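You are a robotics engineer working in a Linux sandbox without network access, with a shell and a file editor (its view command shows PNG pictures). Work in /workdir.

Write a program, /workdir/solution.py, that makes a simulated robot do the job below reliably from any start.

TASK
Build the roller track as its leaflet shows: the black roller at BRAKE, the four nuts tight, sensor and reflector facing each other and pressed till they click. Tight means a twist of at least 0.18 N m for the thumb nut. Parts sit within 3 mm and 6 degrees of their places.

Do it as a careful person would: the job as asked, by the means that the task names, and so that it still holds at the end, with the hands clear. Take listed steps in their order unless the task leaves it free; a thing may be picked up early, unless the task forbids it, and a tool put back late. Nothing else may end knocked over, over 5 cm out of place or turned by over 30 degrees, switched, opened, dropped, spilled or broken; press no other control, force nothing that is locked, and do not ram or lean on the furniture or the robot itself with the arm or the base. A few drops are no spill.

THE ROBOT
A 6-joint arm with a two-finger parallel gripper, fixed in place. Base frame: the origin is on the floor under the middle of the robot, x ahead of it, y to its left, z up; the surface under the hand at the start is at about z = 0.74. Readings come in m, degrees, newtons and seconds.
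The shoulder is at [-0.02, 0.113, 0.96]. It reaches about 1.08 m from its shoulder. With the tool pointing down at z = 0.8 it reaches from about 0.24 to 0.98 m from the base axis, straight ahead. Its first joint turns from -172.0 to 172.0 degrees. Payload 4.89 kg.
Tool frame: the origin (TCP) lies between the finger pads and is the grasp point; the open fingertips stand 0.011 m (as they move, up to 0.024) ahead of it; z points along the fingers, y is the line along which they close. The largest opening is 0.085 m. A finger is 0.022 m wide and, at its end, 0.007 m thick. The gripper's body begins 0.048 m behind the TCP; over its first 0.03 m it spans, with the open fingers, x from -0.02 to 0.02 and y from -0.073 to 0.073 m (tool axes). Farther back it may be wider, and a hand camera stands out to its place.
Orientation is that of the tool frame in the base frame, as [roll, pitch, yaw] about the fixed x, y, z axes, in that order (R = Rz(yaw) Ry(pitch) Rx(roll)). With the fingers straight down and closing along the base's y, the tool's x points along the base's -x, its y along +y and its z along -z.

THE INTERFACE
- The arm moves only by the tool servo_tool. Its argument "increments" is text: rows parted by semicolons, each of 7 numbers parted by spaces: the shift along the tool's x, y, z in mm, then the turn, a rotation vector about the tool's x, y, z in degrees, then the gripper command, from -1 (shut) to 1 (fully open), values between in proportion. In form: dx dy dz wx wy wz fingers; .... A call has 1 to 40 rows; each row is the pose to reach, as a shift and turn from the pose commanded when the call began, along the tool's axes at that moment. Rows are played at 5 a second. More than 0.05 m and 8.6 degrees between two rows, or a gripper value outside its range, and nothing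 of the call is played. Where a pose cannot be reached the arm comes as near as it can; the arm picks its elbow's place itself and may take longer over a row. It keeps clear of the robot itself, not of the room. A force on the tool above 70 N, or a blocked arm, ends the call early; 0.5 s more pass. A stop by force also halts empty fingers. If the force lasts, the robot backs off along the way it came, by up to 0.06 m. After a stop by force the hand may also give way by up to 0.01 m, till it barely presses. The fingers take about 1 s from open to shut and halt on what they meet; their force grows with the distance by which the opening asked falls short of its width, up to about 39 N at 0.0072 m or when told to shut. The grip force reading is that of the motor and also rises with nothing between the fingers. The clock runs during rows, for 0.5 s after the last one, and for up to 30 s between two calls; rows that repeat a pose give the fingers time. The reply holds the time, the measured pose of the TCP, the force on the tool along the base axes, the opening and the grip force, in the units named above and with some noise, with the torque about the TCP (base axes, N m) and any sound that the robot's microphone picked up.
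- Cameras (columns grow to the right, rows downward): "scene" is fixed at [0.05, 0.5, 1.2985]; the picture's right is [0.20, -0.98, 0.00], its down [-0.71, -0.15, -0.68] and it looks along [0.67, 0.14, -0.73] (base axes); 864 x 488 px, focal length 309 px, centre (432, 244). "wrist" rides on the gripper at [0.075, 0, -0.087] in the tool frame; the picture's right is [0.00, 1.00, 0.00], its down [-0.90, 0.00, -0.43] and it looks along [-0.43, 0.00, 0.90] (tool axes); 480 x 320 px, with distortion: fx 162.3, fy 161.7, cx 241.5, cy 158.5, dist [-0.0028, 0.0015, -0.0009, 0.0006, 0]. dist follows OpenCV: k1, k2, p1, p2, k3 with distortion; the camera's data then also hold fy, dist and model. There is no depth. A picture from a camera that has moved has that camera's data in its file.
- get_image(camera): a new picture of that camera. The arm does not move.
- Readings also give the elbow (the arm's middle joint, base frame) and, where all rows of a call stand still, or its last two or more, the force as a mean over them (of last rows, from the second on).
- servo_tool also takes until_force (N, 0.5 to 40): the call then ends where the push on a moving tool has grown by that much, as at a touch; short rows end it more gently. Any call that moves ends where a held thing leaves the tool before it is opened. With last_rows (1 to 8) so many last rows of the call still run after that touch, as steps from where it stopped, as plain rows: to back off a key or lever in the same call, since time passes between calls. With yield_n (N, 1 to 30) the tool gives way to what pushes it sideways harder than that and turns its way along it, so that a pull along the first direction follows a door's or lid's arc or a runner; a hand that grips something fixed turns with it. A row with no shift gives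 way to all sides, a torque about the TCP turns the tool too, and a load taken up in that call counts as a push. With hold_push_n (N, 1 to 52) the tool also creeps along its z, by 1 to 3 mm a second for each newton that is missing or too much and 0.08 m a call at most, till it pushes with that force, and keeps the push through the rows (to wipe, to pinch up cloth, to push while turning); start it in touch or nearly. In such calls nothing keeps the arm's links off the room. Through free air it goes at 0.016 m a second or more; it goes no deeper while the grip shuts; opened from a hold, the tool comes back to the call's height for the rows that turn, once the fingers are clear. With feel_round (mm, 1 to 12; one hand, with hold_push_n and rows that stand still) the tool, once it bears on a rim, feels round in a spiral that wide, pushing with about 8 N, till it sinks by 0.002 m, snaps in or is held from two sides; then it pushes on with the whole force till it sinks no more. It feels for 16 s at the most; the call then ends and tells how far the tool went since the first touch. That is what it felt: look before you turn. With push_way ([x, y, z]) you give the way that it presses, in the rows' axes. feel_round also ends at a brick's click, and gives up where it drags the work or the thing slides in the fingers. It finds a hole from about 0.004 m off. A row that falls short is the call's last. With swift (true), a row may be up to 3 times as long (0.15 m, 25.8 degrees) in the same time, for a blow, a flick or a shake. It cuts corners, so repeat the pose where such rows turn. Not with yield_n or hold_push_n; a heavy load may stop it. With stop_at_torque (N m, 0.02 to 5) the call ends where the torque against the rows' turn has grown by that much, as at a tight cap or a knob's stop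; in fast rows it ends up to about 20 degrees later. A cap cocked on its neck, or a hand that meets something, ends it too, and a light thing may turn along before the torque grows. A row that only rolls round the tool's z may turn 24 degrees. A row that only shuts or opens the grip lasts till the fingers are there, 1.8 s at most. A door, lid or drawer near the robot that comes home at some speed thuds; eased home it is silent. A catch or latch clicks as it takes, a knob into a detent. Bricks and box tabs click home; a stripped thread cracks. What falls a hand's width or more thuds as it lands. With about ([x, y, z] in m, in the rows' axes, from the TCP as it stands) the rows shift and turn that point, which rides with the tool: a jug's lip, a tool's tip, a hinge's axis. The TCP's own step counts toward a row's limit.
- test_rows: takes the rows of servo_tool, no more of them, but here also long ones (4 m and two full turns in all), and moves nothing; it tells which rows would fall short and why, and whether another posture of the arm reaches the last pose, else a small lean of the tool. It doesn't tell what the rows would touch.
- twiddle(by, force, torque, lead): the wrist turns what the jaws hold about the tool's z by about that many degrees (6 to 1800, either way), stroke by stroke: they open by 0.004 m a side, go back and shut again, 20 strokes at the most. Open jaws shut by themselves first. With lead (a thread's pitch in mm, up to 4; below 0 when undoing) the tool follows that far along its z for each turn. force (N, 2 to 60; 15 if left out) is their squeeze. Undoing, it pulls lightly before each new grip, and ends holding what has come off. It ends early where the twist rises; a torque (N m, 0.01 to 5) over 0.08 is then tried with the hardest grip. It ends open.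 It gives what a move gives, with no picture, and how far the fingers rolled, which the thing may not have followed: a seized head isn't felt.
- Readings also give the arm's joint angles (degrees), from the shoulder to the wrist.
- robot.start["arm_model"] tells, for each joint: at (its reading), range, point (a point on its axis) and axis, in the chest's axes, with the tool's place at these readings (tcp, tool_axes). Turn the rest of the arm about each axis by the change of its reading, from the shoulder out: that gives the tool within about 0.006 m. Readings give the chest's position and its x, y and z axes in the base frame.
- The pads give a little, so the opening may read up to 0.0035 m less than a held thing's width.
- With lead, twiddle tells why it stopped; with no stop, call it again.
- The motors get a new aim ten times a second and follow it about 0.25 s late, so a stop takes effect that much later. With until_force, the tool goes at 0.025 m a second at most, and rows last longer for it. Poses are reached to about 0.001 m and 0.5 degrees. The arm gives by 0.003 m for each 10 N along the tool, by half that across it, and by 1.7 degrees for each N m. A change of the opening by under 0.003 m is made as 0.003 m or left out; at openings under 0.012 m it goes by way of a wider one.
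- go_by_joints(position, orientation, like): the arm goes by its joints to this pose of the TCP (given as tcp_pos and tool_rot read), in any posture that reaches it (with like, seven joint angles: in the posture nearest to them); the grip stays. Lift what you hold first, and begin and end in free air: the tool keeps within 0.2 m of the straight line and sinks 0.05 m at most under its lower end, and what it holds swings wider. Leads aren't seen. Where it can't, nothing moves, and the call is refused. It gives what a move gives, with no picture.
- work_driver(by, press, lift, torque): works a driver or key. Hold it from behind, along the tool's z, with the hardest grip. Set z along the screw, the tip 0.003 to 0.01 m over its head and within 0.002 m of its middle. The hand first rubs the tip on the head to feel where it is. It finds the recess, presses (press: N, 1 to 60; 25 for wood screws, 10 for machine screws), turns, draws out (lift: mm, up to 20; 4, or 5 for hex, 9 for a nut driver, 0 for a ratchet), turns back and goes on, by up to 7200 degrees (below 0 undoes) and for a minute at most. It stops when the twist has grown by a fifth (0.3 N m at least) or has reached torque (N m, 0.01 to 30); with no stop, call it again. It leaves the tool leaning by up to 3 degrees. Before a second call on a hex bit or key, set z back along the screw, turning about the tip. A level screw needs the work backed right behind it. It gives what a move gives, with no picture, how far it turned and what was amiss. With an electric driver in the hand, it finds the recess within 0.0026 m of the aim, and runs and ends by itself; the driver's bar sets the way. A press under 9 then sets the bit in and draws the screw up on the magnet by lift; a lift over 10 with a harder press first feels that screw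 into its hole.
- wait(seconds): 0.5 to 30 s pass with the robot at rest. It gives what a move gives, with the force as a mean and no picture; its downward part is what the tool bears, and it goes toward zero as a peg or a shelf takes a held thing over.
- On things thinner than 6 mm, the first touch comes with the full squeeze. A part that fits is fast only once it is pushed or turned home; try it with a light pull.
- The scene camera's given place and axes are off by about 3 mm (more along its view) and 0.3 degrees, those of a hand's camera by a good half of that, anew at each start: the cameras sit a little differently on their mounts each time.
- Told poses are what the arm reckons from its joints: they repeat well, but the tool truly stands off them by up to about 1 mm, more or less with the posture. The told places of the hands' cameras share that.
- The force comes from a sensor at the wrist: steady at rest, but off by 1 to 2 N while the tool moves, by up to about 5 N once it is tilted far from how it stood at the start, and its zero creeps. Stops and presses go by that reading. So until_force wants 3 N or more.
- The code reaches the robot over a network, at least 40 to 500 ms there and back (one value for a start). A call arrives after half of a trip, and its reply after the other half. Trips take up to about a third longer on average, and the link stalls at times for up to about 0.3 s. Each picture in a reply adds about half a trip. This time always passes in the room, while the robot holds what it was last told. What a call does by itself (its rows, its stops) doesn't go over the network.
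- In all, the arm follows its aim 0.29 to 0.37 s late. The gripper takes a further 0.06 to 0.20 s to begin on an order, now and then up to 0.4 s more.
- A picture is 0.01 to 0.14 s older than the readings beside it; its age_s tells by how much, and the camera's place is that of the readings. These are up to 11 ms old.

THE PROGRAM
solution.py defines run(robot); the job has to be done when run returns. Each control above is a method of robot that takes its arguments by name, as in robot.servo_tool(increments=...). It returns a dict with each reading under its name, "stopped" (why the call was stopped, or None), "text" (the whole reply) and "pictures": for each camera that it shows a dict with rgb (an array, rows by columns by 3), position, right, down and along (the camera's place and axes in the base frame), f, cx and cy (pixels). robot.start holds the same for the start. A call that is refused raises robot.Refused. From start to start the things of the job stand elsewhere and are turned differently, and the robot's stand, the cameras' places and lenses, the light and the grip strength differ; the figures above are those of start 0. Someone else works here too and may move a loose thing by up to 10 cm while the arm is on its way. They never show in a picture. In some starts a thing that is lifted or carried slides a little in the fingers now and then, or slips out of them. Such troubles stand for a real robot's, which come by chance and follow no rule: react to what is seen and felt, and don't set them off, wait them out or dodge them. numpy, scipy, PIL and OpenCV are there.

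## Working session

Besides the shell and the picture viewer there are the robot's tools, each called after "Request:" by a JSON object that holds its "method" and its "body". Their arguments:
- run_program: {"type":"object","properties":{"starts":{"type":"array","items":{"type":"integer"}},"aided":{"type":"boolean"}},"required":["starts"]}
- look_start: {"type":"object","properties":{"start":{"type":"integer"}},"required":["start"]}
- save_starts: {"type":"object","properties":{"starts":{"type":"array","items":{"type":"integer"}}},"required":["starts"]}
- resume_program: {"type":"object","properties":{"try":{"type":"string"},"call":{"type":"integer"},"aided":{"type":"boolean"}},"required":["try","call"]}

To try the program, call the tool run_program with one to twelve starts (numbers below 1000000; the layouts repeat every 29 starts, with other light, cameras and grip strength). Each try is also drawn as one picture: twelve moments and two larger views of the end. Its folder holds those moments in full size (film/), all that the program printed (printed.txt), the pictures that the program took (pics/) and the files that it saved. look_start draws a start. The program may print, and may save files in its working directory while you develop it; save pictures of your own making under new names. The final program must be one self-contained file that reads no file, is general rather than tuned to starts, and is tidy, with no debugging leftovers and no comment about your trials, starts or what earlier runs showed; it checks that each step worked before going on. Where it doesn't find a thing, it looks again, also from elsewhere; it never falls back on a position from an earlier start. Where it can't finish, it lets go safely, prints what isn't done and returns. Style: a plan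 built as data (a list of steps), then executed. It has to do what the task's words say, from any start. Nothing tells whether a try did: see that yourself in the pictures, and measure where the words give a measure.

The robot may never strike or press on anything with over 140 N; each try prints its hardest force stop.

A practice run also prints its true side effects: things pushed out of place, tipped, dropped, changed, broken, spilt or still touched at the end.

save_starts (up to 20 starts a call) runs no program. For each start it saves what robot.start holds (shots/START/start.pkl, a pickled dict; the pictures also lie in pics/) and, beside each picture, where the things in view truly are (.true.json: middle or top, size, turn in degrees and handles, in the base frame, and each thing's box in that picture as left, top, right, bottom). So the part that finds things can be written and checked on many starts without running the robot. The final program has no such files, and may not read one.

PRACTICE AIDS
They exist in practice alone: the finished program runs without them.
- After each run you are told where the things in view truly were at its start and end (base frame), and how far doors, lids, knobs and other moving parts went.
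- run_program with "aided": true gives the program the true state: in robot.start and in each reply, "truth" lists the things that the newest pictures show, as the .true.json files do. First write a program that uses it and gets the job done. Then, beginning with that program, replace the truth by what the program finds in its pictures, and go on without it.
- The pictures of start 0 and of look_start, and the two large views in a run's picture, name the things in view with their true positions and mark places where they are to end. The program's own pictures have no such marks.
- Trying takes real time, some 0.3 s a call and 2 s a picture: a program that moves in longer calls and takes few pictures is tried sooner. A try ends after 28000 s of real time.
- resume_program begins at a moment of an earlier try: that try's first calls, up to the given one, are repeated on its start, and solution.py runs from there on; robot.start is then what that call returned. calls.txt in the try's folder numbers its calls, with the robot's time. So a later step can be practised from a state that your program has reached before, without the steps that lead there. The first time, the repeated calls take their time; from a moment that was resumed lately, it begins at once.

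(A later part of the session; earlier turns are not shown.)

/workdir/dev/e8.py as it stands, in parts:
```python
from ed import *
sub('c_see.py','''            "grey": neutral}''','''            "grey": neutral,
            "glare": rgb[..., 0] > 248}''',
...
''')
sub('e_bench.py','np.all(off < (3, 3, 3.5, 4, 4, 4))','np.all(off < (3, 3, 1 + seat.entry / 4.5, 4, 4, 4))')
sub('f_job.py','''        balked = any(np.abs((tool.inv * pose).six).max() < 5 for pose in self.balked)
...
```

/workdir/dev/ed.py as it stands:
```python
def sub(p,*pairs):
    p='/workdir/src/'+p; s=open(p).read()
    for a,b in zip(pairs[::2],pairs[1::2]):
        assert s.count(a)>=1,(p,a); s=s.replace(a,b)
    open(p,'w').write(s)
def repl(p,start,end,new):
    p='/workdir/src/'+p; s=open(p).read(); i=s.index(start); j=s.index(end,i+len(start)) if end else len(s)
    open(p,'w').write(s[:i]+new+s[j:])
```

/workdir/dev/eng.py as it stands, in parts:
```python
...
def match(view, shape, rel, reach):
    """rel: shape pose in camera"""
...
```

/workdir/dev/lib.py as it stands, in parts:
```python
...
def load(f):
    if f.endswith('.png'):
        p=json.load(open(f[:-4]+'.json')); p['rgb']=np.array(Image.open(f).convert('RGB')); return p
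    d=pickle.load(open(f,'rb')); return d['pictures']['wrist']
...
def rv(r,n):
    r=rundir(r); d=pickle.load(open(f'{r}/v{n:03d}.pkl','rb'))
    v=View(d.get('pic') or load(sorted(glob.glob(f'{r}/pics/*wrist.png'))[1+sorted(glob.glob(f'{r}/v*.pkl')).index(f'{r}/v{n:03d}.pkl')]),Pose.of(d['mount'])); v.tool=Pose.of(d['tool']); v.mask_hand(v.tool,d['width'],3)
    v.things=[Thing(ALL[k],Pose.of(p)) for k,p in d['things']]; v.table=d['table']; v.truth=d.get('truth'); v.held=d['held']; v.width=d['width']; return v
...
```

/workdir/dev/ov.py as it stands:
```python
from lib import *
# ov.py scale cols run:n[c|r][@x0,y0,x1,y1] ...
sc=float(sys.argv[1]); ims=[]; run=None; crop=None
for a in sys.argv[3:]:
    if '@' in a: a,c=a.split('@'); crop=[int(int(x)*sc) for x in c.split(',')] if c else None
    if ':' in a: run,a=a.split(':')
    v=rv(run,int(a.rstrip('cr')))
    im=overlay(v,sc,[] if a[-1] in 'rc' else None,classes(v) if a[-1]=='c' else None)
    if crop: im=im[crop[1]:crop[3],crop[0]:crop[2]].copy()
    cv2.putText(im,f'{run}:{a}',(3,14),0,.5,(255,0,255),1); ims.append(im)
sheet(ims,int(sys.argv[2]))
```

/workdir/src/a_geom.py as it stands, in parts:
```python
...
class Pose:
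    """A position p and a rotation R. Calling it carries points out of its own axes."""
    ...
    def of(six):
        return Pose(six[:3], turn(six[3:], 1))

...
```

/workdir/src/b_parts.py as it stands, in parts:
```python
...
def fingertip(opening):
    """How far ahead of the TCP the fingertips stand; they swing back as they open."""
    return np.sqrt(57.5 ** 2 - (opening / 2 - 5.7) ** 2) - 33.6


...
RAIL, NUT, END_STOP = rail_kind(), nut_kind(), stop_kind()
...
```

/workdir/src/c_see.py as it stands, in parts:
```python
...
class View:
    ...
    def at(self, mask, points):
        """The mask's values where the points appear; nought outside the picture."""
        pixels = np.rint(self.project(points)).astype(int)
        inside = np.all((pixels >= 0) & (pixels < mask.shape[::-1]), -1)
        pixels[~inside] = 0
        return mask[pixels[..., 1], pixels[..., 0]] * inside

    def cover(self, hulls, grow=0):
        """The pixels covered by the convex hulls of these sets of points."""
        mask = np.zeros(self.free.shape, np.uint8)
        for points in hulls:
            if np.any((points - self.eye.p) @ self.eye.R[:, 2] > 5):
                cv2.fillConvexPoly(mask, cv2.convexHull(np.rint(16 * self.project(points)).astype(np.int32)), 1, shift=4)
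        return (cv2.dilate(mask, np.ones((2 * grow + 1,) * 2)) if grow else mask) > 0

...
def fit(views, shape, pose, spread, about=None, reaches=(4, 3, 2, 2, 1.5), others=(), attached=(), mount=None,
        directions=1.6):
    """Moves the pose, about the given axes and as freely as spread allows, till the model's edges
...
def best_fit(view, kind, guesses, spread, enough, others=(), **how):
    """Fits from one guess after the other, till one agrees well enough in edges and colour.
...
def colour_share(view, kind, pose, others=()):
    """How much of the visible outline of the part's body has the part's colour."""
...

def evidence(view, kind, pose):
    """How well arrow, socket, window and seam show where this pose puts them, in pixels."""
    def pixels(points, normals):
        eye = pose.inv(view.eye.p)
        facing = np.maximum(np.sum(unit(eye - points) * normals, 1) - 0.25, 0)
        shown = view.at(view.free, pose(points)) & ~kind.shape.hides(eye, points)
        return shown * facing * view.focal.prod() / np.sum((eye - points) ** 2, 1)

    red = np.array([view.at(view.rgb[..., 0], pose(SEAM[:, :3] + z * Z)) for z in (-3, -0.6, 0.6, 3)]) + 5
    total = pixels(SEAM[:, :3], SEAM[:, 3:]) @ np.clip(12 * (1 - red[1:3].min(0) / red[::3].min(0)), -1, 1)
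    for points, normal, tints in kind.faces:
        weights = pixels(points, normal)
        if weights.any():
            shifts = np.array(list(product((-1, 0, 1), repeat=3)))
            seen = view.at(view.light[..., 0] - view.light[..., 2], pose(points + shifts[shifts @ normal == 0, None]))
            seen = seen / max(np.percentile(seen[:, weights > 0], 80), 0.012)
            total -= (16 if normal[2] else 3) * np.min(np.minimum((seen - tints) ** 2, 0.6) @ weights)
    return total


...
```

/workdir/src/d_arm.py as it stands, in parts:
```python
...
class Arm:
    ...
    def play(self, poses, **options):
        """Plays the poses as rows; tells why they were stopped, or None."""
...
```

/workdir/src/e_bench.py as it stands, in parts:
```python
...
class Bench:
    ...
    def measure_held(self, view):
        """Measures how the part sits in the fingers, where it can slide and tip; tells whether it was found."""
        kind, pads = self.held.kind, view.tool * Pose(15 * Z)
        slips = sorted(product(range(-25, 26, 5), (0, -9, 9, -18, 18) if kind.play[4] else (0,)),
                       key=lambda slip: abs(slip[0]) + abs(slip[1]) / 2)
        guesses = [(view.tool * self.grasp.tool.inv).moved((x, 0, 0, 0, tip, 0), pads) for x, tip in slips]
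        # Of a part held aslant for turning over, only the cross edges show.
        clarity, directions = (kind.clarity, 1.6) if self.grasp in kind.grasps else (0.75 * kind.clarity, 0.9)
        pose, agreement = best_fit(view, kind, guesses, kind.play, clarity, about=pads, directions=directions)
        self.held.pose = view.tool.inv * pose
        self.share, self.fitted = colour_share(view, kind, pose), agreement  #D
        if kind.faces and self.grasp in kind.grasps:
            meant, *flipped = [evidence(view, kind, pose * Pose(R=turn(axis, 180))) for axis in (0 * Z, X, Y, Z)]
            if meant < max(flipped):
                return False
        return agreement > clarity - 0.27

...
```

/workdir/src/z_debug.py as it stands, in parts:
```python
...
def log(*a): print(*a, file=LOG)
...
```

```bash
cd /workdir; for s in 204:"missed the guide" 209:"met something at the guide" 210:"missed the thumb"; do echo "=== $s"; grep -B22 -A14 "${s#*:}" runs/044_start${s%%:*}/log.txt | grep -v "err \[" | cut -c1-200; done
```

```text
=== 204:missed the guide
   #199 t409 servo  9 p [-27.62 59.26 154.07] F [ 0.  -0.8 -0.3] w 22.1 
 check guide rail
   #200 picture
  frame 0.89 [550.70 649.67 -46.76]
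  shows 1.0 0.95 [-0.96 0.00 0.71 0.00 0.05 0.01]
== put on guide rail 2
 mount guide rail
 route 0.1s guide rail [   4. -246.    8.] [(0, 90, 0), (0, 93, 0)]
 take
   #201 t412 servo  12 p [-30.30 -204.44 96.67] F [ 0.1 -0.5 -0.6] w 26.0 
   #202 picture
  observe 0.1s 8 new: gone:
   #203 t414 servo  4 p [-30.59 -204.31 71.77] F [-0.4 -0.3 -0.4] w 26.0 
   #204 t417 servo {'until_force': 6} 10 p [-30.46 -203.88 38.67] F [-0.1 -0.  -0.1] w 26.0 
   #205 t419 servo {'until_force': 6} 7 p [-30.39 -203.81 27.47] F [ 0.1 -0.2  0. ] w 26.0 
   #206 t420 servo  1 p [-30.39 -203.81 27.47] F [ 0.  -0.3 -0.5] w 0.0 
   #207 t422 servo  1 p [-30.39 -203.81 27.47] F [ 0.1 -0.5  0. ] w 26.0 
!! TROUBLE the fingers missed the guide rail
 recover
   #208 t423 servo  1 p [-30.39 -203.81 27.47] F [ 0.  -0.3 -0.4] w 26.0 
   #209 t424 servo  1 p [-30.39 -203.81 27.47] F [ 0.3 -0.1 -0.2] w 32.0 
   #210 t426 servo  9 p [-29.96 -203.94 97.47] F [ 0.5 -0.6 -0.5] w 32.0 
   #211 t431 servo  20 p [-11.29 -268.17 210.27] F [-0.4 -0.9 -0.4] w 85.3 
   #212 picture
  observe 0.6s 8 new: guide rail[  80 -190    8]0.85(0.6, 0.97, 1.0) gone:
   #213 t434 servo  9 p [-0.01 -66.83 255.07] F [ 0.2 -0.1 -0.4] w 85.3 
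   #214 picture
  frame 0.99 [550.21 649.73 -46.60]
 mount guide rail
=== 209:met something at the guide
   #146 t312 servo  9 p [118.20 -0.11 131.82] F [-0.4  0.6 -0.1] w 35.1 
 check blue roller
   #147 picture
  frame 0.8 [558.32 536.66 -38.55]
  shows 0.95 1.0 [0.32 0.49 0.21 -0.27 -0.00 -0.24]
== put on guide rail 1
 mount guide rail
 route 0.1s guide rail [ -58. -150.    8.] [(0, 83, 0), (0, 79, 0)]
 take
   #148 t317 servo  20 p [-81.04 -149.93 96.32] F [-0.   1.1  0.1] w 26.5 
   #149 picture
  observe 0.4s 9 new: gone:
   #150 t320 servo  4 p [-80.48 -149.99 72.12] F [-0.3  0.   1.1] w 26.5 
   #151 t322 servo {'until_force': 6} 10 p [-83.11 -149.91 40.02] F [-0.4 -1.   4.1] w 26.5 
   #152 t324 servo {'until_force': 6} 8 p [-83.28 -149.54 40.12] F [-0.4 -0.5  1.7] w 26.0 stopped in row 4: touch
   #153 t325 servo {'until_force': 6} 8 p [-83.03 -149.21 40.02] F [-0.2  1.1  1.3] w 26.5 stopped in row 3: touch
!! TROUBLE the fingers met something at the guide rail
 recover
   #154 t326 servo  1 p [-83.40 -150.02 40.22] F [-0.3  0.4  0.5] w 26.5 
   #155 t328 servo  1 p [-83.48 -150.08 40.12] F [0.1 0.6 0. ] w 32.3 
   #156 t330 servo  9 p [-83.12 -150.05 110.32] F [-0.1 -0.1 -0.5] w 32.3 
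   #157 t335 servo  18 p [-80.57 -216.81 210.62] F [-0.8  1.   0.1] w 84.8 
   #158 picture
  observe 0.7s 9 new: guide rail[   2 -143    8]0.89(0.74, 0.97, 1.0) gone: guide rail[ -60 -150    8]1.00(0.93, 0.92, 1.0)
   #159 t338 servo  9 p [-0.33 -67.33 255.92] F [-0.1  0.7  0.1] w 84.8 
   #160 picture
  frame 0.95 [558.87 535.67 -38.52]
 mount guide rail
=== 210:missed the thumb
   #230 picture
  observe 0.1s 6 new: gone:
   #231 t670 servo  22 p [306.16 -137.76 82.65] F [1.  0.5 0.6] w 69.9 
   #232 picture
  observe 0.2s 6 new: gone:
  attitudes [(194, [0, 0, 1]), (129, [1, 0, 0])]
 route 0.9s thumb nut [ 282. -156.    7.] [(0, 16, 0.0), (0, 26, 0.0)]
 take
   #233 t678 servo  29 p [282.43 -153.80 96.95] F [1.3 0.3 0.6] w 35.9 
   #234 picture
  observe 0.3s 6 new: gone:
   #235 t681 servo  4 p [283.01 -152.84 71.75] F [1.5 0.2 0.4] w 35.9 
   #236 t684 servo {'until_force': 6} 10 p [283.26 -153.46 39.15] F [ 1.6 -0.1  0.1] w 35.9 
   #237 t686 servo {'until_force': 6} 8 p [283.03 -153.12 26.65] F [1.7 0.1 0.3] w 35.9 
   #238 t688 servo  1 p [282.96 -153.20 26.65] F [1.5 0.2 0.4] w 0.0 
   #239 t690 servo  1 p [282.96 -153.20 26.65] F [1.6 0.5 0.3] w 35.9 
!! TROUBLE the fingers missed the thumb nut
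 recover
   #240 t691 servo  1 p [282.96 -153.20 26.65] F [1.6 0.  0.5] w 35.9 
   #241 t692 servo  1 p [282.96 -153.20 26.65] F [1.8 0.3 0.5] w 42.2 
   #242 t695 servo  9 p [282.83 -153.35 97.05] F [ 1.5  0.  -0.5] w 42.2 
   #243 t698 servo  8 p [271.68 -218.66 210.05] F [ 1.7  0.8 -0.7] w 85.1 
   #244 picture
  observe 0.2s 6 new: thumb nut[ 263 -249    7]0.96(0.88, 1.0, 1.0) gone:
   #245 t702 servo  13 p [-1.38 -66.07 255.95] F [ 1.5 -0.4 -1. ] w 85.1 
   #246 picture
  frame 0.91 [531.22 650.64 -48.82]
 mount thumb nut
```

```bash
cd /workdir/dev; rm -f c.png; python3 ov.py 5 3 044_start209:213@190,130,290,230 215 217 213r 215r 217r; cp c.png c1.png;  rm c.png; python3 ov.py 1.6 2 044_start209:225r 227r 229r 227; cat slips.py
```

```text
import sys,glob,re
for d in sorted(glob.glob('/workdir/runs/0[12]*')):
    try: L=open(d+'/log.txt').read().split('\n')
    except: continue
    step=''
    for i,l in enumerate(L):
        if l.startswith('=='): step=l[3:]
        if 'left the tool' in l and l.lstrip().startswith('#'):
            prev=[x for x in L[:i] if x.lstrip().startswith('#') and ' p [' in x][-1]
            ctx=[x.strip() for x in L[:i] if re.match(r' (take|insert|put_down)',x)][-1]
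            g=lambda x:re.search(r'p \[(.*?)\]',x).group(1)
            print(d[-11:],step[-16:],l.split()[0],ctx[:8],'from',g(prev),'at',g(l),re.search(r'row \d+',l).group(0),'thud' if 'thud' in l else '')
```

View /workdir/dev/c1.png

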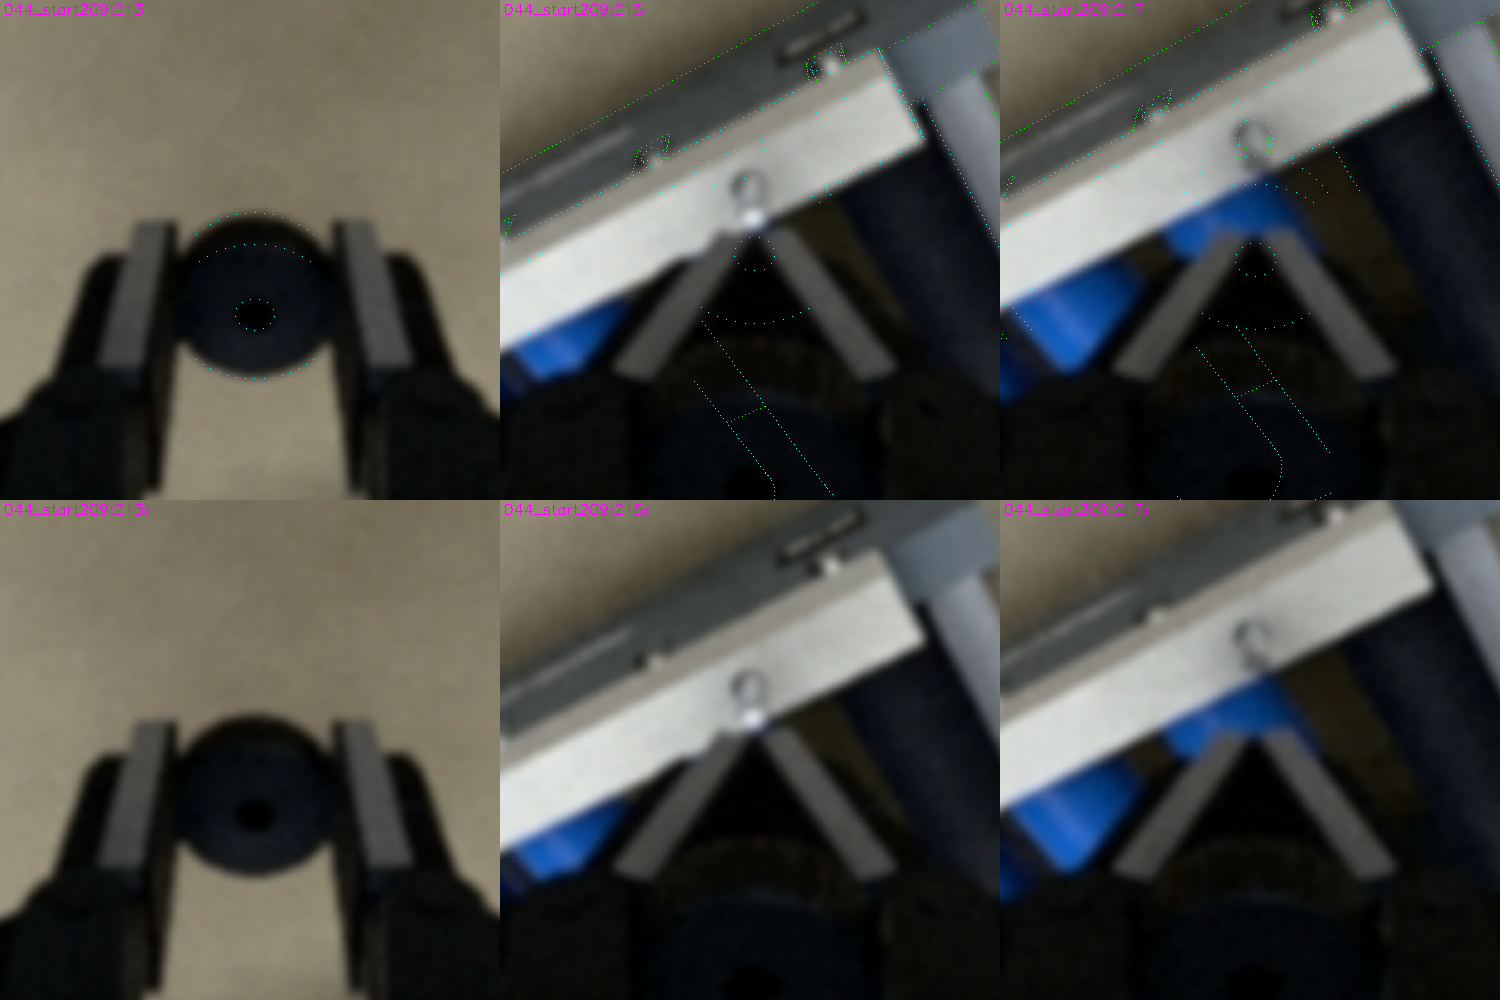

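View /workdir/dev/c.png

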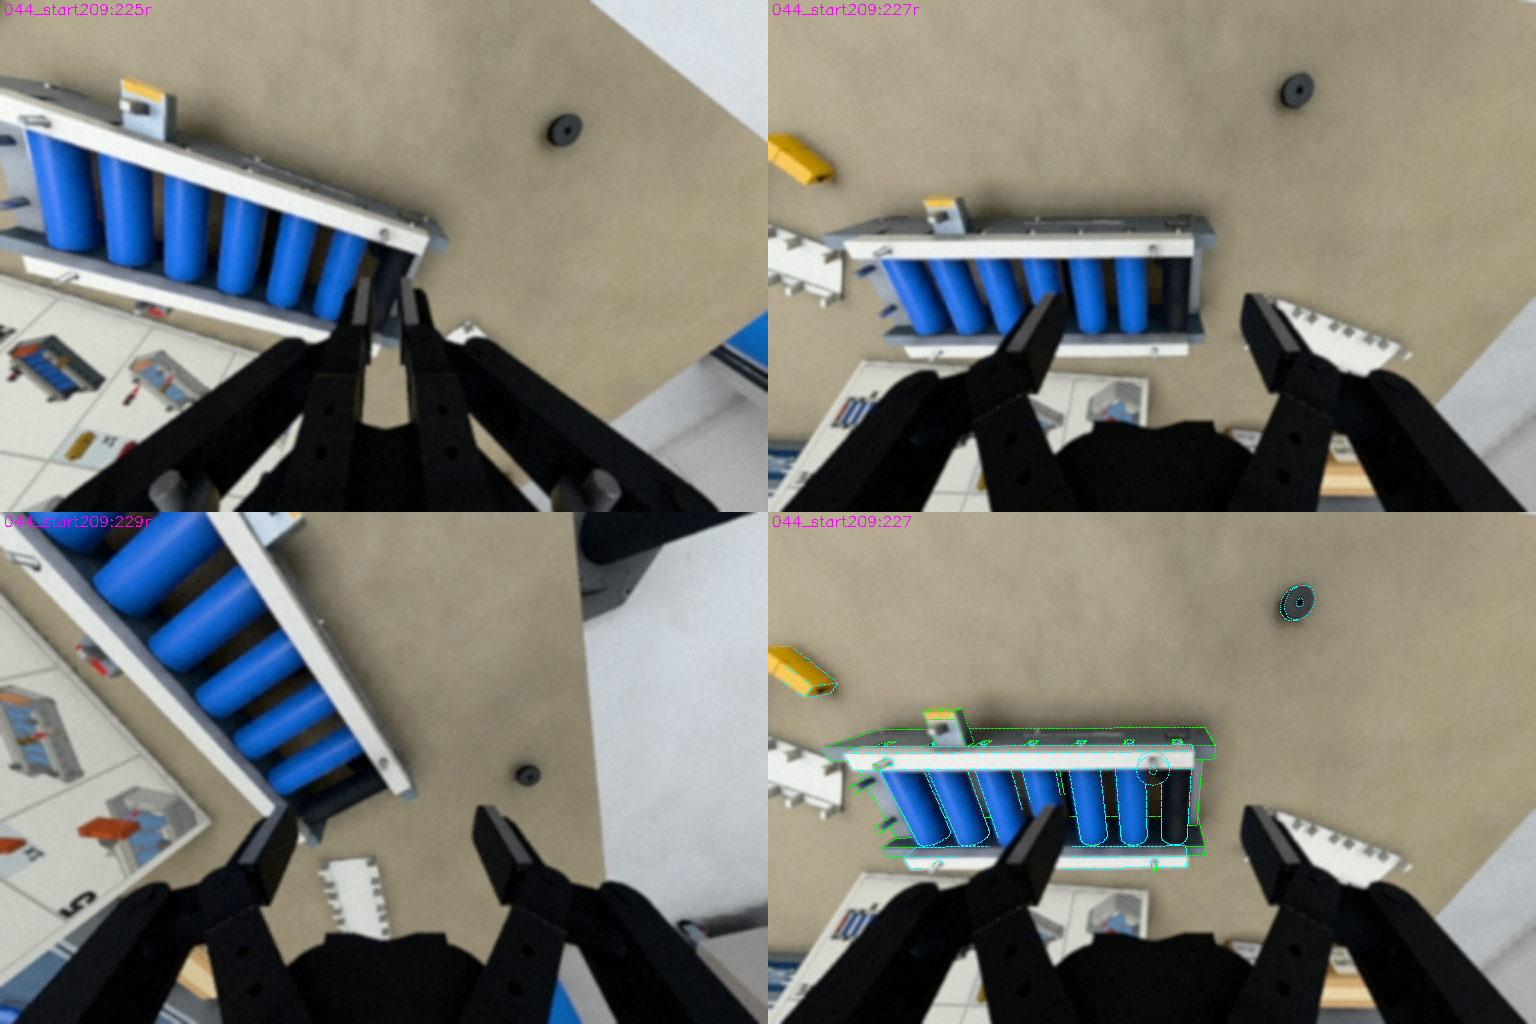

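```bash
cd /workdir/dev; cat > t70.py <<'EOF'
import glob,re,numpy as np,collections
D=collections.defaultdict(list)
for d in sorted(glob.glob('/workdir/runs/0[234]*')):
    if int(d.split('/')[-1][:3])<24: continue
    try: L=open(d+'/log.txt').read().split('\n')
    except: continue
    kind=None; ctx=None; n=None
    for l in L:
        m=re.match(r' mount (\w+ ?\w*)$',l)
        if m: kind=m.group(1)
        m=re.match(r' route \S+ ([a-z ]+) \[',l)
        if m: kind=m.group(1)
        if re.match(r' (take|insert|put_down)',l): ctx=l.split()[0]
        m=re.match(r'\s+#(\d+) picture',l)
        if m: n=m.group(1)
        m=re.match(r'  held (\S+) (\S+) \[(.*)\]',l)
        if m: D[kind].append((float(m.group(1)),float(m.group(2)),[float(x) for x in m.group(3).split()],d.split('/')[-1],n,ctx))
for k,v in D.items():
    a=np.array([x[0] for x in v]); s=np.array([x[1] for x in v]); x=np.array([x[2] for x in v])
    print(k,len(v),'agree',np.percentile(a,[0,1,5,50]).round(2),'share',np.percentile(s,[0,1,5,50]).round(2))
    odd=[e for e in v if abs(e[2][0])>4 or abs(e[2][2])>3 or e[1]<0.7 or e[0]<0.4]
    if k=='thumb nut':
        for e in odd: print('   ',e)
    else: print('   odd',len(odd), 'slid', sorted({(e[3][:3]+e[3][9:],round(e[2][0]/3)*3) for e in odd if abs(e[2][0])>4}))
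EOF
python3 t70.py
```

```text
black roller 155 agree [0.77 0.79 0.82 0.95] share [0.9  0.9  0.93 0.96]
   odd 3 slid [('02995', 6)]
blue roller 908 agree [0.4  0.55 0.7  0.91] share [0.36 0.58 0.84 0.95]
   odd 23 slid [('02411', -6), ('04357', -6), ('04357', 6), ('044204', 3), ('044204', 6)]
guide rail 243 agree [0.37 0.57 0.94 1.  ] share [0.43 0.83 0.87 0.92]
   odd 2 slid [('0372005', -12)]
thumb nut 432 agree [0.17 0.32 0.47 0.68] share [0.4  0.77 0.85 0.92]
    (0.32, 0.92, [0.17, 0.25, -0.01, -0.0, -0.0, 0.0], '024_start7', '201', 'insert')
    (0.36, 0.93, [0.42, 0.24, 0.14, -0.0, -0.0, -0.0], '024_start9', '235', 'put_down')
    (0.37, 0.92, [0.43, -0.45, 0.09, 0.0, 0.0, -0.0], '025_start44', '268', 'insert')
    (0.3, 0.75, [3.21, -0.03, -0.08, -0.0, 0.0, -0.0], '036_start95', '279', 'insert')
    (0.33, 0.5, [10.5, -0.11, 0.02, -0.0, -0.0, -0.0], '036_start95', '281', 'insert')
    (0.17, 0.96, [-3.48, -0.09, 0.08, 0.0, 0.0, 0.0], '036_start95', '283', 'insert')
    (0.26, 0.4, [1.31, -0.01, 0.04, -0.0, -0.0, -0.0], '037_start2007', '239', 'insert')
    (0.36, 0.54, [10.11, -0.14, 0.01, 0.0, -0.0, -0.0], '044_start209', '215', 'insert')
    (0.3, 0.59, [9.11, 0.0, -0.04, 0.0, 0.0, 0.0], '044_start209', '217', 'insert')
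    (0.38, 0.94, [0.58, 0.12, 0.05, -0.0, 0.0, -0.0], '044_start211', '210', 'take')
end stop 102 agree [0.91 0.93 0.96 1.  ] share [0.91 0.93 0.93 0.96]
   odd 0 slid []
reflector 214 agree [0.55 0.57 0.65 0.9 ] share [0.39 0.44 0.51 0.84]
   odd 32 slid []
sensor 231 agree [0.28 0.56 0.72 0.93] share [0.12 0.34 0.76 0.97]
   odd 7 slid [('02411', 6)]
```

```bash
cd /workdir; grep -A32 "#275 " runs/036_start95/log.txt | grep -v "err \[" | cut -c1-170; echo; grep -A24 "#236 " runs/037_start2007/log.txt | grep -v "err \[" | cut -c1-170; cd dev; rm -f c.png; python3 ov.py 3 4 036_start95:277@175,120,305,250 279 281 283 037_start2007:237 239 024_start7:201 025_start44:268
```

```text
   #275 t686 servo  1 p [-128.19 -204.35 26.12] F [0.8 0.5 0.3] w 25.2 
   #276 t689 servo  8 p [-128.48 -204.63 77.42] F [ 0.8  0.9 -0.6] w 25.2 
   #277 picture
  held 0.85 0.94 [-0.35 -0.30 0.12 0.00 0.00 -0.00]
 insert thumb nut
   #278 t692 servo  13 p [-123.81 59.79 131.42] F [ 0.9  0.4 -0.2] w 25.2 
   #279 picture
  held 0.3 0.75 [3.21 -0.03 -0.08 -0.00 0.00 -0.00]
  frame 0.81 [651.44 556.09 -43.83]
   #280 t694 servo  2 p [-121.95 62.73 130.82] F [ 0.4  0.3 -0.4] w 25.2 
   #281 picture
  held 0.33 0.5 [10.50 -0.11 0.02 -0.00 -0.00 -0.00]
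  frame 0.85 [651.50 555.97 -43.83]
   #282 t695 servo  2 p [-116.52 68.81 130.92] F [ 0.2 -0.2 -0.6] w 25.2 
   #283 picture
  held 0.17 0.96 [-3.48 -0.09 0.08 0.00 0.00 0.00]
!! TROUBLE the thumb nut sits badly in the fingers
 recover
   #284 t696 servo  1 p [-116.66 68.81 131.02] F [ 0.5 -0.1 -0.7] w 25.2 
   #285 t698 servo  8 p [-116.94 68.96 180.72] F [ 0.6  0.4 -0.9] w 25.2 
   #286 t702 servo  13 p [-127.91 -204.81 63.02] F [0.3 0.3 0.2] w 25.2 
   #287 t708 servo {'until_force': 4} 26 p [-128.82 -204.58 27.02] F [0.8 0.1 0.1] w 25.2 
   #288 t708 servo  1 p [-128.89 -204.65 27.12] F [0.4 0.4 0.1] w 35.2 
   #289 t711 servo  9 p [-129.11 -204.99 97.02] F [ 0.5  0.6 -0.9] w 35.2 
   #290 t714 servo  9 p [-119.98 -270.25 211.02] F [-0.1  0.8 -0.5] w 85.2 

   #236 t667 servo  8 p [-250.67 -184.05 76.95] F [ 0.6  0.6 -1. ] w 25.3 
   #237 picture
  held 0.51 0.93 [-0.84 0.60 0.06 -0.00 0.00 0.00]
 insert thumb nut
   #238 t671 servo  13 p [-121.78 59.18 131.85] F [ 0.6  0.5 -0.5] w 24.4 
   #239 picture
  held 0.26 0.4 [1.31 -0.01 0.04 -0.00 -0.00 -0.00]
  frame 0.81 [558.06 537.35 -38.44]
   #240 t672 servo  4 p [-122.92 60.68 124.15] F [ 0.3  0.3 -0.5] w 24.4 
   #241 t674 servo  3 p [-122.51 61.77 120.15] F [ 0.8 -0.   0.1] w 24.4 
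   #242 t675 servo  2 p [-121.88 60.49 118.25] F [ 1.1  0.2 -0.4] w 24.4 
   #243 t678 servo {'until_force': 6} 9 p [-122.69 60.86 106.05] F [0.6 0.1 0.2] w 24.4 
   #244 t708 twidd {'by': 420, 'force': 15, 'torque': 0.27, 'lead': 1} 1 p [-123.68 59.70 105.05] F [ 0.7  0.1 -0.2] w 37.3 fingers rolled: 420.0|strokes: 4
   #245 t710 servo  1 p [-123.68 59.70 105.05] F [0.3 0.3 0. ] w 43.2 
   #246 t712 servo  9 p [-123.12 58.99 175.05] F [ 0.5  0.5 -0.5] w 43.2 
 check thumb nut
   #247 picture
  frame 0.83 [557.76 537.51 -38.42]
```

View /workdir/dev/c.png

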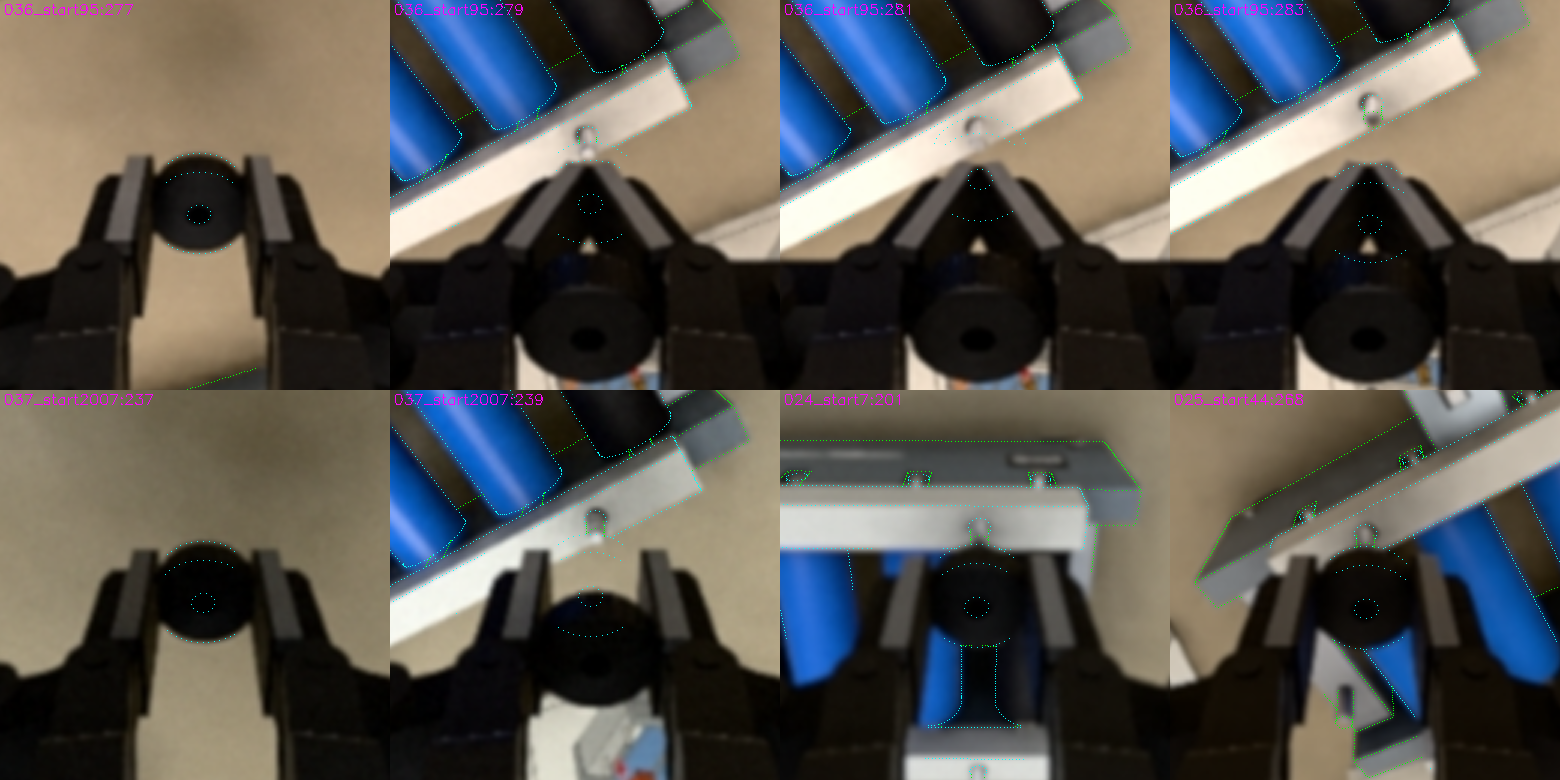

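```bash
cd /workdir/dev; cat lib.py; cat h_slide.py; du -sh ../runs; df -h /workdir | tail -1
```

```text
import glob,pickle,json,time,sys,os
os.environ['OPENBLAS_NUM_THREADS']='1'
from PIL import Image
exec(''.join(open(f).read() for f in sorted(glob.glob('/workdir/src/[a-y]_*.py'))))
np.set_printoptions(precision=2,suppress=True,linewidth=170)
def load(f):
    if f.endswith('.png'):
        p=json.load(open(f[:-4]+'.json')); p['rgb']=np.array(Image.open(f).convert('RGB')); return p
    d=pickle.load(open(f,'rb')); return d['pictures']['wrist']
def toolof(d): return Pose(1000*np.array(d['tcp_pos']),Rotation.from_euler('xyz',d['tool_rot'],degrees=True).as_matrix())
_d=pickle.load(open('/workdir/shots/0/start.pkl','rb')); M0=toolof(_d).inv*View(_d['pictures']['wrist']).told
def wv(f,mount=Pose(),w=85,grow=4):
    v=View(load(f),mount); v.tool=v.told*M0.inv; v.mask_hand(v.tool,w,grow); return v
PAL=dict(table=(120,110,60),grey=(110,120,140),white=(255,255,255),dark=(0,0,0),blue=(0,0,255),red=(255,0,0),orange=(255,130,0),yellow=(255,255,0))
def classes(v):
    im=np.full(v.rgb.shape,(200,0,200),np.uint8)
    for k,c in PAL.items(): im[v.colours[k]]=c
    im[~v.free]//=2; im[~v.free,1]+=60
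    return im
def draw(v,items,sc=2,im=None):
    im=cv2.resize(v.rgb.clip(0,255).astype(np.uint8) if im is None else im,None,fx=sc,fy=sc,interpolation=cv2.INTER_CUBIC)
    for shape,pose in items:
        e=pose.inv(v.eye.p); P,_=shape.edges(e); P=P[~shape.hides(e,P)]
        for p in np.rint((v.project(pose(P))+.5)*sc-.5).astype(int):
            if 0<=p[0]<im.shape[1] and 0<=p[1]<im.shape[0]: im[p[1],p[0]]=(0,255,0)
    return im
def sheet(ims,cols,name='c'):
    H=max(i.shape[0] for i in ims);W=max(i.shape[1] for i in ims)
    ims=[np.pad(i,((0,H-i.shape[0]),(0,W-i.shape[1]),(0,0))) for i in ims]
    while len(ims)%cols: ims.append(ims[0]*0)
    Image.fromarray(np.vstack([np.hstack(ims[i:i+cols]) for i in range(0,len(ims),cols)])).save(f'/workdir/dev/{name}.png')
ALL={k.name:k for k in KINDS+[TRACK]}
def rundir(r): return sorted(glob.glob(f'/workdir/runs/{r}'))[-1] if '_' in r else sorted(glob.glob(f'/workdir/runs/*_start{r}'))[-1]
def rv(r,n):
    r=rundir(r); d=pickle.load(open(f'{r}/v{n:03d}.pkl','rb'))
    v=View(d.get('pic') or load(sorted(glob.glob(f'{r}/pics/*wrist.png'))[1+sorted(glob.glob(f'{r}/v*.pkl')).index(f'{r}/v{n:03d}.pkl')]),Pose.of(d['mount'])); v.tool=Pose.of(d['tool']); v.mask_hand(v.tool,d['width'],3)
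    v.things=[Thing(ALL[k],Pose.of(p)) for k,p in d['things']]; v.table=d['table']; v.truth=d.get('truth'); v.held=d['held']; v.width=d['width']; return v
def overlay(v,sc,things=None,im=None):
    things=v.things if things is None else things
    im=cv2.resize(v.rgb.clip(0,255).astype(np.uint8) if im is None else im,None,fx=sc,fy=sc,interpolation=cv2.INTER_CUBIC)
    for t in things:
        e=t.pose.inv(v.eye.p); P,_=t.kind.shape.edges(e); P=t.pose(P[~t.kind.shape.hides(e,P)])
        P=P[v.at(v.free,P)]
        for o in things:
            if o is not t and len(P): P=P[~o.kind.shape.hides(o.pose.inv(v.eye.p),o.pose.inv(P))]
        for p in np.rint((v.project(P)+.5)*sc-.5).astype(int):
            if 0<=p[0]<im.shape[1] and 0<=p[1]<im.shape[0]: im[p[1],p[0]]=(0,255,0) if t.kind is TRACK else (0,255,255)
    return im
def slide_test(self, kind):
    arm, bench = self.arm, self.bench
    thing = self.find(kind)
    p = thing.pose.p.copy(); key = kind.name.split()[-1]
    tr = lambda: [(np.round(1000 * np.array(x["centre"]) - p), x["tilt"], x.get("turn")) for x in DBG["truth"] or [] if key in x["name"] and np.linalg.norm(1000 * np.array(x["centre"]) - p) < 80]
    self.look_at(p, 260, bench.toward_robot()); bench.observe()
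    log("BEFORE", kind.name, tr())
    self.slide_clear(thing)
    self.look_anew(thing)
    log("AFTER", kind.name, tr())
_plan0 = plan
def plan(): return _plan0()[:3] + [("slide", slide_test, k) for k in [NUT, RAIL, END_STOP, SENSOR, REFLECTOR]]
11G	../runs
/dev/vda        252G   13G   69G  16% /
```

```bash
cd /workdir/dev; cat > t71.py <<'EOF'
from lib import *
import re
S=[]
for d in sorted(glob.glob('/workdir/runs/0[234]*')):
    if int(d.split('/')[-1][:3])<24: continue
    try: L=open(d+'/log.txt').read().split('\n')
    except: continue
    kind=None; ctx=None; n=None; lean=None
    for l in L:
        m=re.match(r' route \S+ ([a-z ]+) \[.*?\] (.*)',l)
        if m: kind=m.group(1); lean=m.group(2)
        if re.match(r' (take|insert|put_down)',l): ctx=l.split()[0]
        m=re.match(r'\s+#(\d+) picture',l)
        if m: n=int(m.group(1))
        m=re.match(r'  held (\S+) (\S+) \[(.*)\]',l)
        if m and kind=='thumb nut':
            try: v=rv(d.split('/')[-1],n)
            except Exception as e: continue
            off=np.array([float(x) for x in m.group(3).split()])
            held=v.tool.inv*v.things[-1].pose
            nominal=Pose(held.p-off[:3],held.R)
            S.append(dict(run=d.split('/')[-1],n=n,ctx=ctx,nominal=nominal.six,off=off,agree=float(m.group(1)),share=float(m.group(2)),normal=abs(held.R[2,2])>0.995 and abs(nominal.p[0])<0.5))
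pickle.dump(S,open('nutheld.pkl','wb')); print(len(S),sum(s['normal'] for s in S))
EOF
time python3 t71.py
cat > t72.py <<'EOF'
from lib import *
S=pickle.load(open('nutheld.pkl','rb'))
BAD={('036_start95',279),('036_start95',281),('036_start95',283),('037_start2007',239),('044_start209',215),('044_start209',217)}
R=[]
for s in S:
    v=rv(s['run'],s['n']); guess=v.tool*Pose.of(s['nominal']); pads=v.tool*Pose(15*Z)
    pose,ag,_=fit([v],NUT.shape,guess,NUT.play,about=pads)
    sh=colour_share(v,NUT,pose)
    inside=cv2.erode(v.cover([pose(NUT.shape.corners[0])]).astype(np.uint8),np.ones((3,3)))>0
    inside&=v.free
    g=v.rgb.mean(2); h=v.width/2; tip=fingertip(v.width)
    strip=np.array([[v.at(g,v.tool([(11,sg*(h+3.5),tip-z) for z in zs])) for sg in (-1,1)] for zs in (range(2,8),range(16,22))]).mean(2)
    R.append((ag,sh,np.percentile(g[inside],90),np.median(g[inside]),*strip.ravel(),(s['run'],s['n']) in BAD,s['normal']))
R=np.array(R,float); pickle.dump(R,open('nutR.pkl','wb'))
print(R[R[:,-2]>0].round(2))
for nm in (1,0):
    G=R[(R[:,-2]==0)&(R[:,-1]==nm)]
    print(len(G)); print(np.percentile(G,[0,1,5,50,95,99,100],axis=0).round(2))
EOF
time python3 t72.py
```

```text
432 420
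[[  0.14   0.84 103.28   9.13 232.47 142.2  116.5  124.16   1.     1.  ]
 [  0.2    0.85 104.65   9.25 240.11 151.59 103.83 132.93   1.     1.  ]
 [  0.08   0.87  99.43   9.79 168.2  152.46  99.54 130.69   1.     1.  ]
 [  0.33   0.4  163.42 147.76 155.29 106.35  80.54  66.74   1.     1.  ]
 [  0.08   0.85 118.22  13.62 209.26  10.27 166.67  25.44   1.     1.  ]
 [  0.2    0.79  77.65  12.78 158.36  22.09  28.24  18.33   1.     1.  ]]
414
[[  0.32   0.81   6.77   1.72  46.83  35.93  24.48  34.19   0.     1.  ]
 [  0.44   0.83   9.61   2.65  50.64  48.13  33.73  36.2    0.     1.  ]
 [  0.48   0.86  11.59   3.91  59.58  53.56  40.44  44.88   0.     1.  ]
 [  0.68   0.92  22.84  11.35  95.66  85.48  70.42  73.64   0.     1.  ]
 [  0.86   0.96  35.43  20.24 151.85 124.05  96.68  99.3    0.     1.  ]
 [  0.92   0.97  44.31  24.27 174.46 135.5  106.52 115.86   0.     1.  ]
 [  0.94   0.99  56.02  26.59 184.75 144.15 119.07 127.37   0.     1.  ]]
12
[[  0.35   0.84  16.75   3.8   56.6   58.4   32.11  27.86   0.     0.  ]
 [  0.38   0.84  17.38   4.08  57.9   58.47  32.48  27.97   0.     0.  ]
 [  0.52   0.86  19.88   5.2   63.11  58.78  33.93  28.43   0.     0.  ]
 [  0.75   0.91  43.4   13.55  82.87  88.54  53.58  53.02   0.     0.  ]
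 [  0.84   0.96  90.79  56.   155.28 154.67 155.05 154.98   0.     0.  ]
 [  0.85   0.98  91.69  68.77 162.48 163.01 163.02 161.48   0.     0.  ]
 [  0.85   0.99  91.91  71.96 164.29 165.1  165.01 163.1    0.     0.  ]]
real	0m10.287s
user	0m8.997s
sys	0m0.348s

real	0m12.590s
user	0m12.405s
sys	0m0.205s
```

```bash
cd /workdir/dev; cat > t73.py <<'EOF'
from lib import *
S=pickle.load(open('nutheld.pkl','rb'))
BAD={('036_start95',279),('036_start95',281),('036_start95',283),('037_start2007',239),('044_start209',215),('044_start209',217)}
R=[]
for s in S:
    if not s['normal']: continue
    v=rv(s['run'],s['n']); guess=v.tool*Pose.of(s['nominal']); pads=v.tool*Pose(15*Z)
    pose,ag,_=fit([v],NUT.shape,guess,NUT.play,about=pads)
    g=v.rgb.mean(2); h=v.width/2; tip=fingertip(v.width)
    flanks=v.at(g,v.tool([(11,sg*(h+3.5),z) for sg in (-1,1) for z in range(-5,20)]))
    top=v.at(g,pose([(x,y,7.2) for x,y in product(range(-10,11),repeat=2) if np.hypot(x,y)<=10.5]))
    front=v.at(g,pose([(x,y,7.2) for x,y in product(range(-10,11),repeat=2) if np.hypot(x,y)<=10.5]))
    R.append((ag,np.percentile(top,90)/np.median(flanks),np.percentile(top,97)/np.median(flanks),np.percentile(top,90),np.percentile(top,97),np.median(flanks),np.percentile(top,97)-np.median(top),(s['run'],s['n']) in BAD))
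R=np.array(R,float)
print(R[R[:,-1]>0].round(2))
print(np.percentile(R[R[:,-1]==0],[0,1,5,50,95,99,100],axis=0).round(2))
EOF
python3 t73.py
```

```text
[[  0.14   0.5    0.67  70.24  94.19 140.46  87.92   1.  ]
 [  0.2    0.48   0.68  70.11 100.41 146.93  94.21   1.  ]
 [  0.08   0.49   0.71  70.09 100.49 142.06  93.59   1.  ]
 [  0.33   2.21   2.24 156.21 157.93  70.63  79.34   1.  ]
 [  0.08   2.97   3.12  73.77  77.52  24.81  70.31   1.  ]
 [  0.2    3.36   3.51  73.57  76.98  21.91  70.15   1.  ]]
[[  0.32   0.05   0.06   2.61   3.52  31.11   2.21   0.  ]
 [  0.44   0.1    0.13   6.15   7.37  34.97   4.41   0.  ]
 [  0.48   0.14   0.17   8.47   9.76  42.54   5.37   0.  ]
 [  0.68   0.28   0.3   20.3   22.49  73.17  11.42   0.  ]
 [  0.86   0.49   0.53  34.38  36.83  98.29  21.5    0.  ]
 [  0.92   0.59   0.65  42.99  46.46 108.71  28.72   0.  ]
 [  0.94   0.72   0.77  54.52  58.14 125.26  32.04   0.  ]]
```

```bash
cd /workdir/dev; cat > e.py <<'EOF'
from ed import *
sub('c_see.py', "def evidence(view, kind, pose):", '''def top_shows(view, nut):
    """Whether a held nut's top is evenly dark. If it has slid up the fingers, their flanks show there."""
    disc = [(x, y, 7.2) for x, y in product(range(-10, 11), repeat=2) if np.hypot(x, y) <= 10.5]
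    shades = view.at(view.rgb.mean(2), nut(disc))
    return np.percentile(shades, 97) < np.median(shades) + 50 and colour_share(view, NUT, nut) > 0.68


def evidence(view, kind, pose):''')
sub('e_bench.py', '''        slips = sorted(product(range(-25, 26, 5), (0, -9, 9, -18, 18) if kind.play[4] else (0,)),
                       key=lambda slip: abs(slip[0]) + abs(slip[1]) / 2)
''', '''        slips = sorted(product(range(-25, 26, 5), (0, -9, 9, -18, 18)), key=lambda slip: abs(slip[0]) + abs(slip[1]) / 2)
        slips = slips[:1] if kind is NUT else slips     # a nut can be turned only between the pads' middles
''', '''        if kind.faces and self.grasp in kind.grasps:
''', '''        if kind is NUT and self.grasp in kind.grasps and not top_shows(view, pose):
            return False
        if kind.faces and self.grasp in kind.grasps:
''')
EOF
python3 e.py; cat > t74.py <<'EOF'
from lib import *
S=pickle.load(open('nutheld.pkl','rb'))
for s in S:
    v=rv(s['run'],s['n']); guess=v.tool*Pose.of(s['nominal']); pads=v.tool*Pose(15*Z)
    pose,ag=best_fit(v,NUT,[guess],NUT.play,.5,about=pads,directions=1.6 if s['normal'] else .9)
    ok=(not s['normal'] or top_shows(v,pose)) and ag>(0.23 if s['normal'] else .105)
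    if not ok or not s['normal']: print(s['run'],s['n'],s['normal'],ok,round(ag,2),s['agree'],(v.tool.inv*pose).p-s['nominal'][:3],s['off'][:3])
EOF
python3 t74.py; grep -n "play" ../src/*.py | grep -v "arm.play\|self.play"
```

```text
024_start9 233 False True 0.8 0.8 [0.35 0.46 0.12] [0.35 0.46 0.12]
024_start9 235 False True 0.35 0.36 [0.42 0.24 0.14] [0.42 0.24 0.14]
024_start9 254 False True 1.0 1.0 [-0.64  0.12 -0.11] [-0.64  0.13 -0.11]
024_start9 256 False True 0.8 0.8 [-0.51  0.14 -0.09] [-0.51  0.14 -0.09]
025_start50 261 False True 0.75 0.75 [0.05 0.11 0.07] [0.05 0.11 0.07]
025_start50 263 False True 0.83 0.83 [0.01 0.13 0.06] [0.01 0.13 0.06]
029_start79 283 False True 0.76 0.76 [ 0.08 -0.61  0.15] [ 0.08 -0.61  0.15]
029_start79 285 False True 0.85 0.85 [-0.18 -0.63  0.19] [-0.18 -0.63  0.19]
036_start95 279 True False 0.14 0.3 [ 0.05  0.09 -0.  ] [ 3.21 -0.03 -0.08]
036_start95 281 True False 0.2 0.33 [-0.29  0.28  0.06] [10.5  -0.11  0.02]
036_start95 283 True False 0.08 0.17 [-0.8   0.09  0.08] [-3.48 -0.09  0.08]
036_start95 391 False True 1.0 1.0 [ 1.35 -0.13 -0.02] [ 1.35 -0.13 -0.02]
036_start95 393 False True 0.87 0.87 [ 1.39 -0.13 -0.03] [ 1.39 -0.13 -0.03]
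037_start2007 239 True False 0.26 0.26 [ 1.3  -0.02  0.04] [ 1.31 -0.01  0.04]
037_start2007 312 False True 0.7 0.7 [-0.8   0.57  0.04] [-0.8   0.57  0.04]
037_start2007 314 False True 0.67 0.67 [-0.8   0.64  0.06] [-0.8   0.64  0.06]
044_start209 215 True False 0.08 0.36 [ 0.67 -0.12  0.05] [10.11 -0.14  0.01]
044_start209 217 True False 0.2 0.3 [ 0.75 -0.12  0.06] [ 9.11  0.   -0.04]
../src/b_parts.py:101:    play: tuple = (3, 1, 1, 0.1, 4, 0.5)            # how far it may be off in the fingers
../src/b_parts.py:142:                clarity=0.5, play=(2, 0.5, 0.6, 0, 0, 0))
../src/b_parts.py:175:                margin=7, clarity=0.72, play=(3, 1, 1, 0.1, 1, 0.5))
../src/d_arm.py:68:    def play(self, poses, **options):
../src/e_bench.py:90:        pose, agreement = best_fit(view, kind, guesses, kind.play, clarity, about=pads, directions=directions)
../src/z_debug.py:41:wrapm(Arm, "play", None, lambda *a, **k: flush_view())
```

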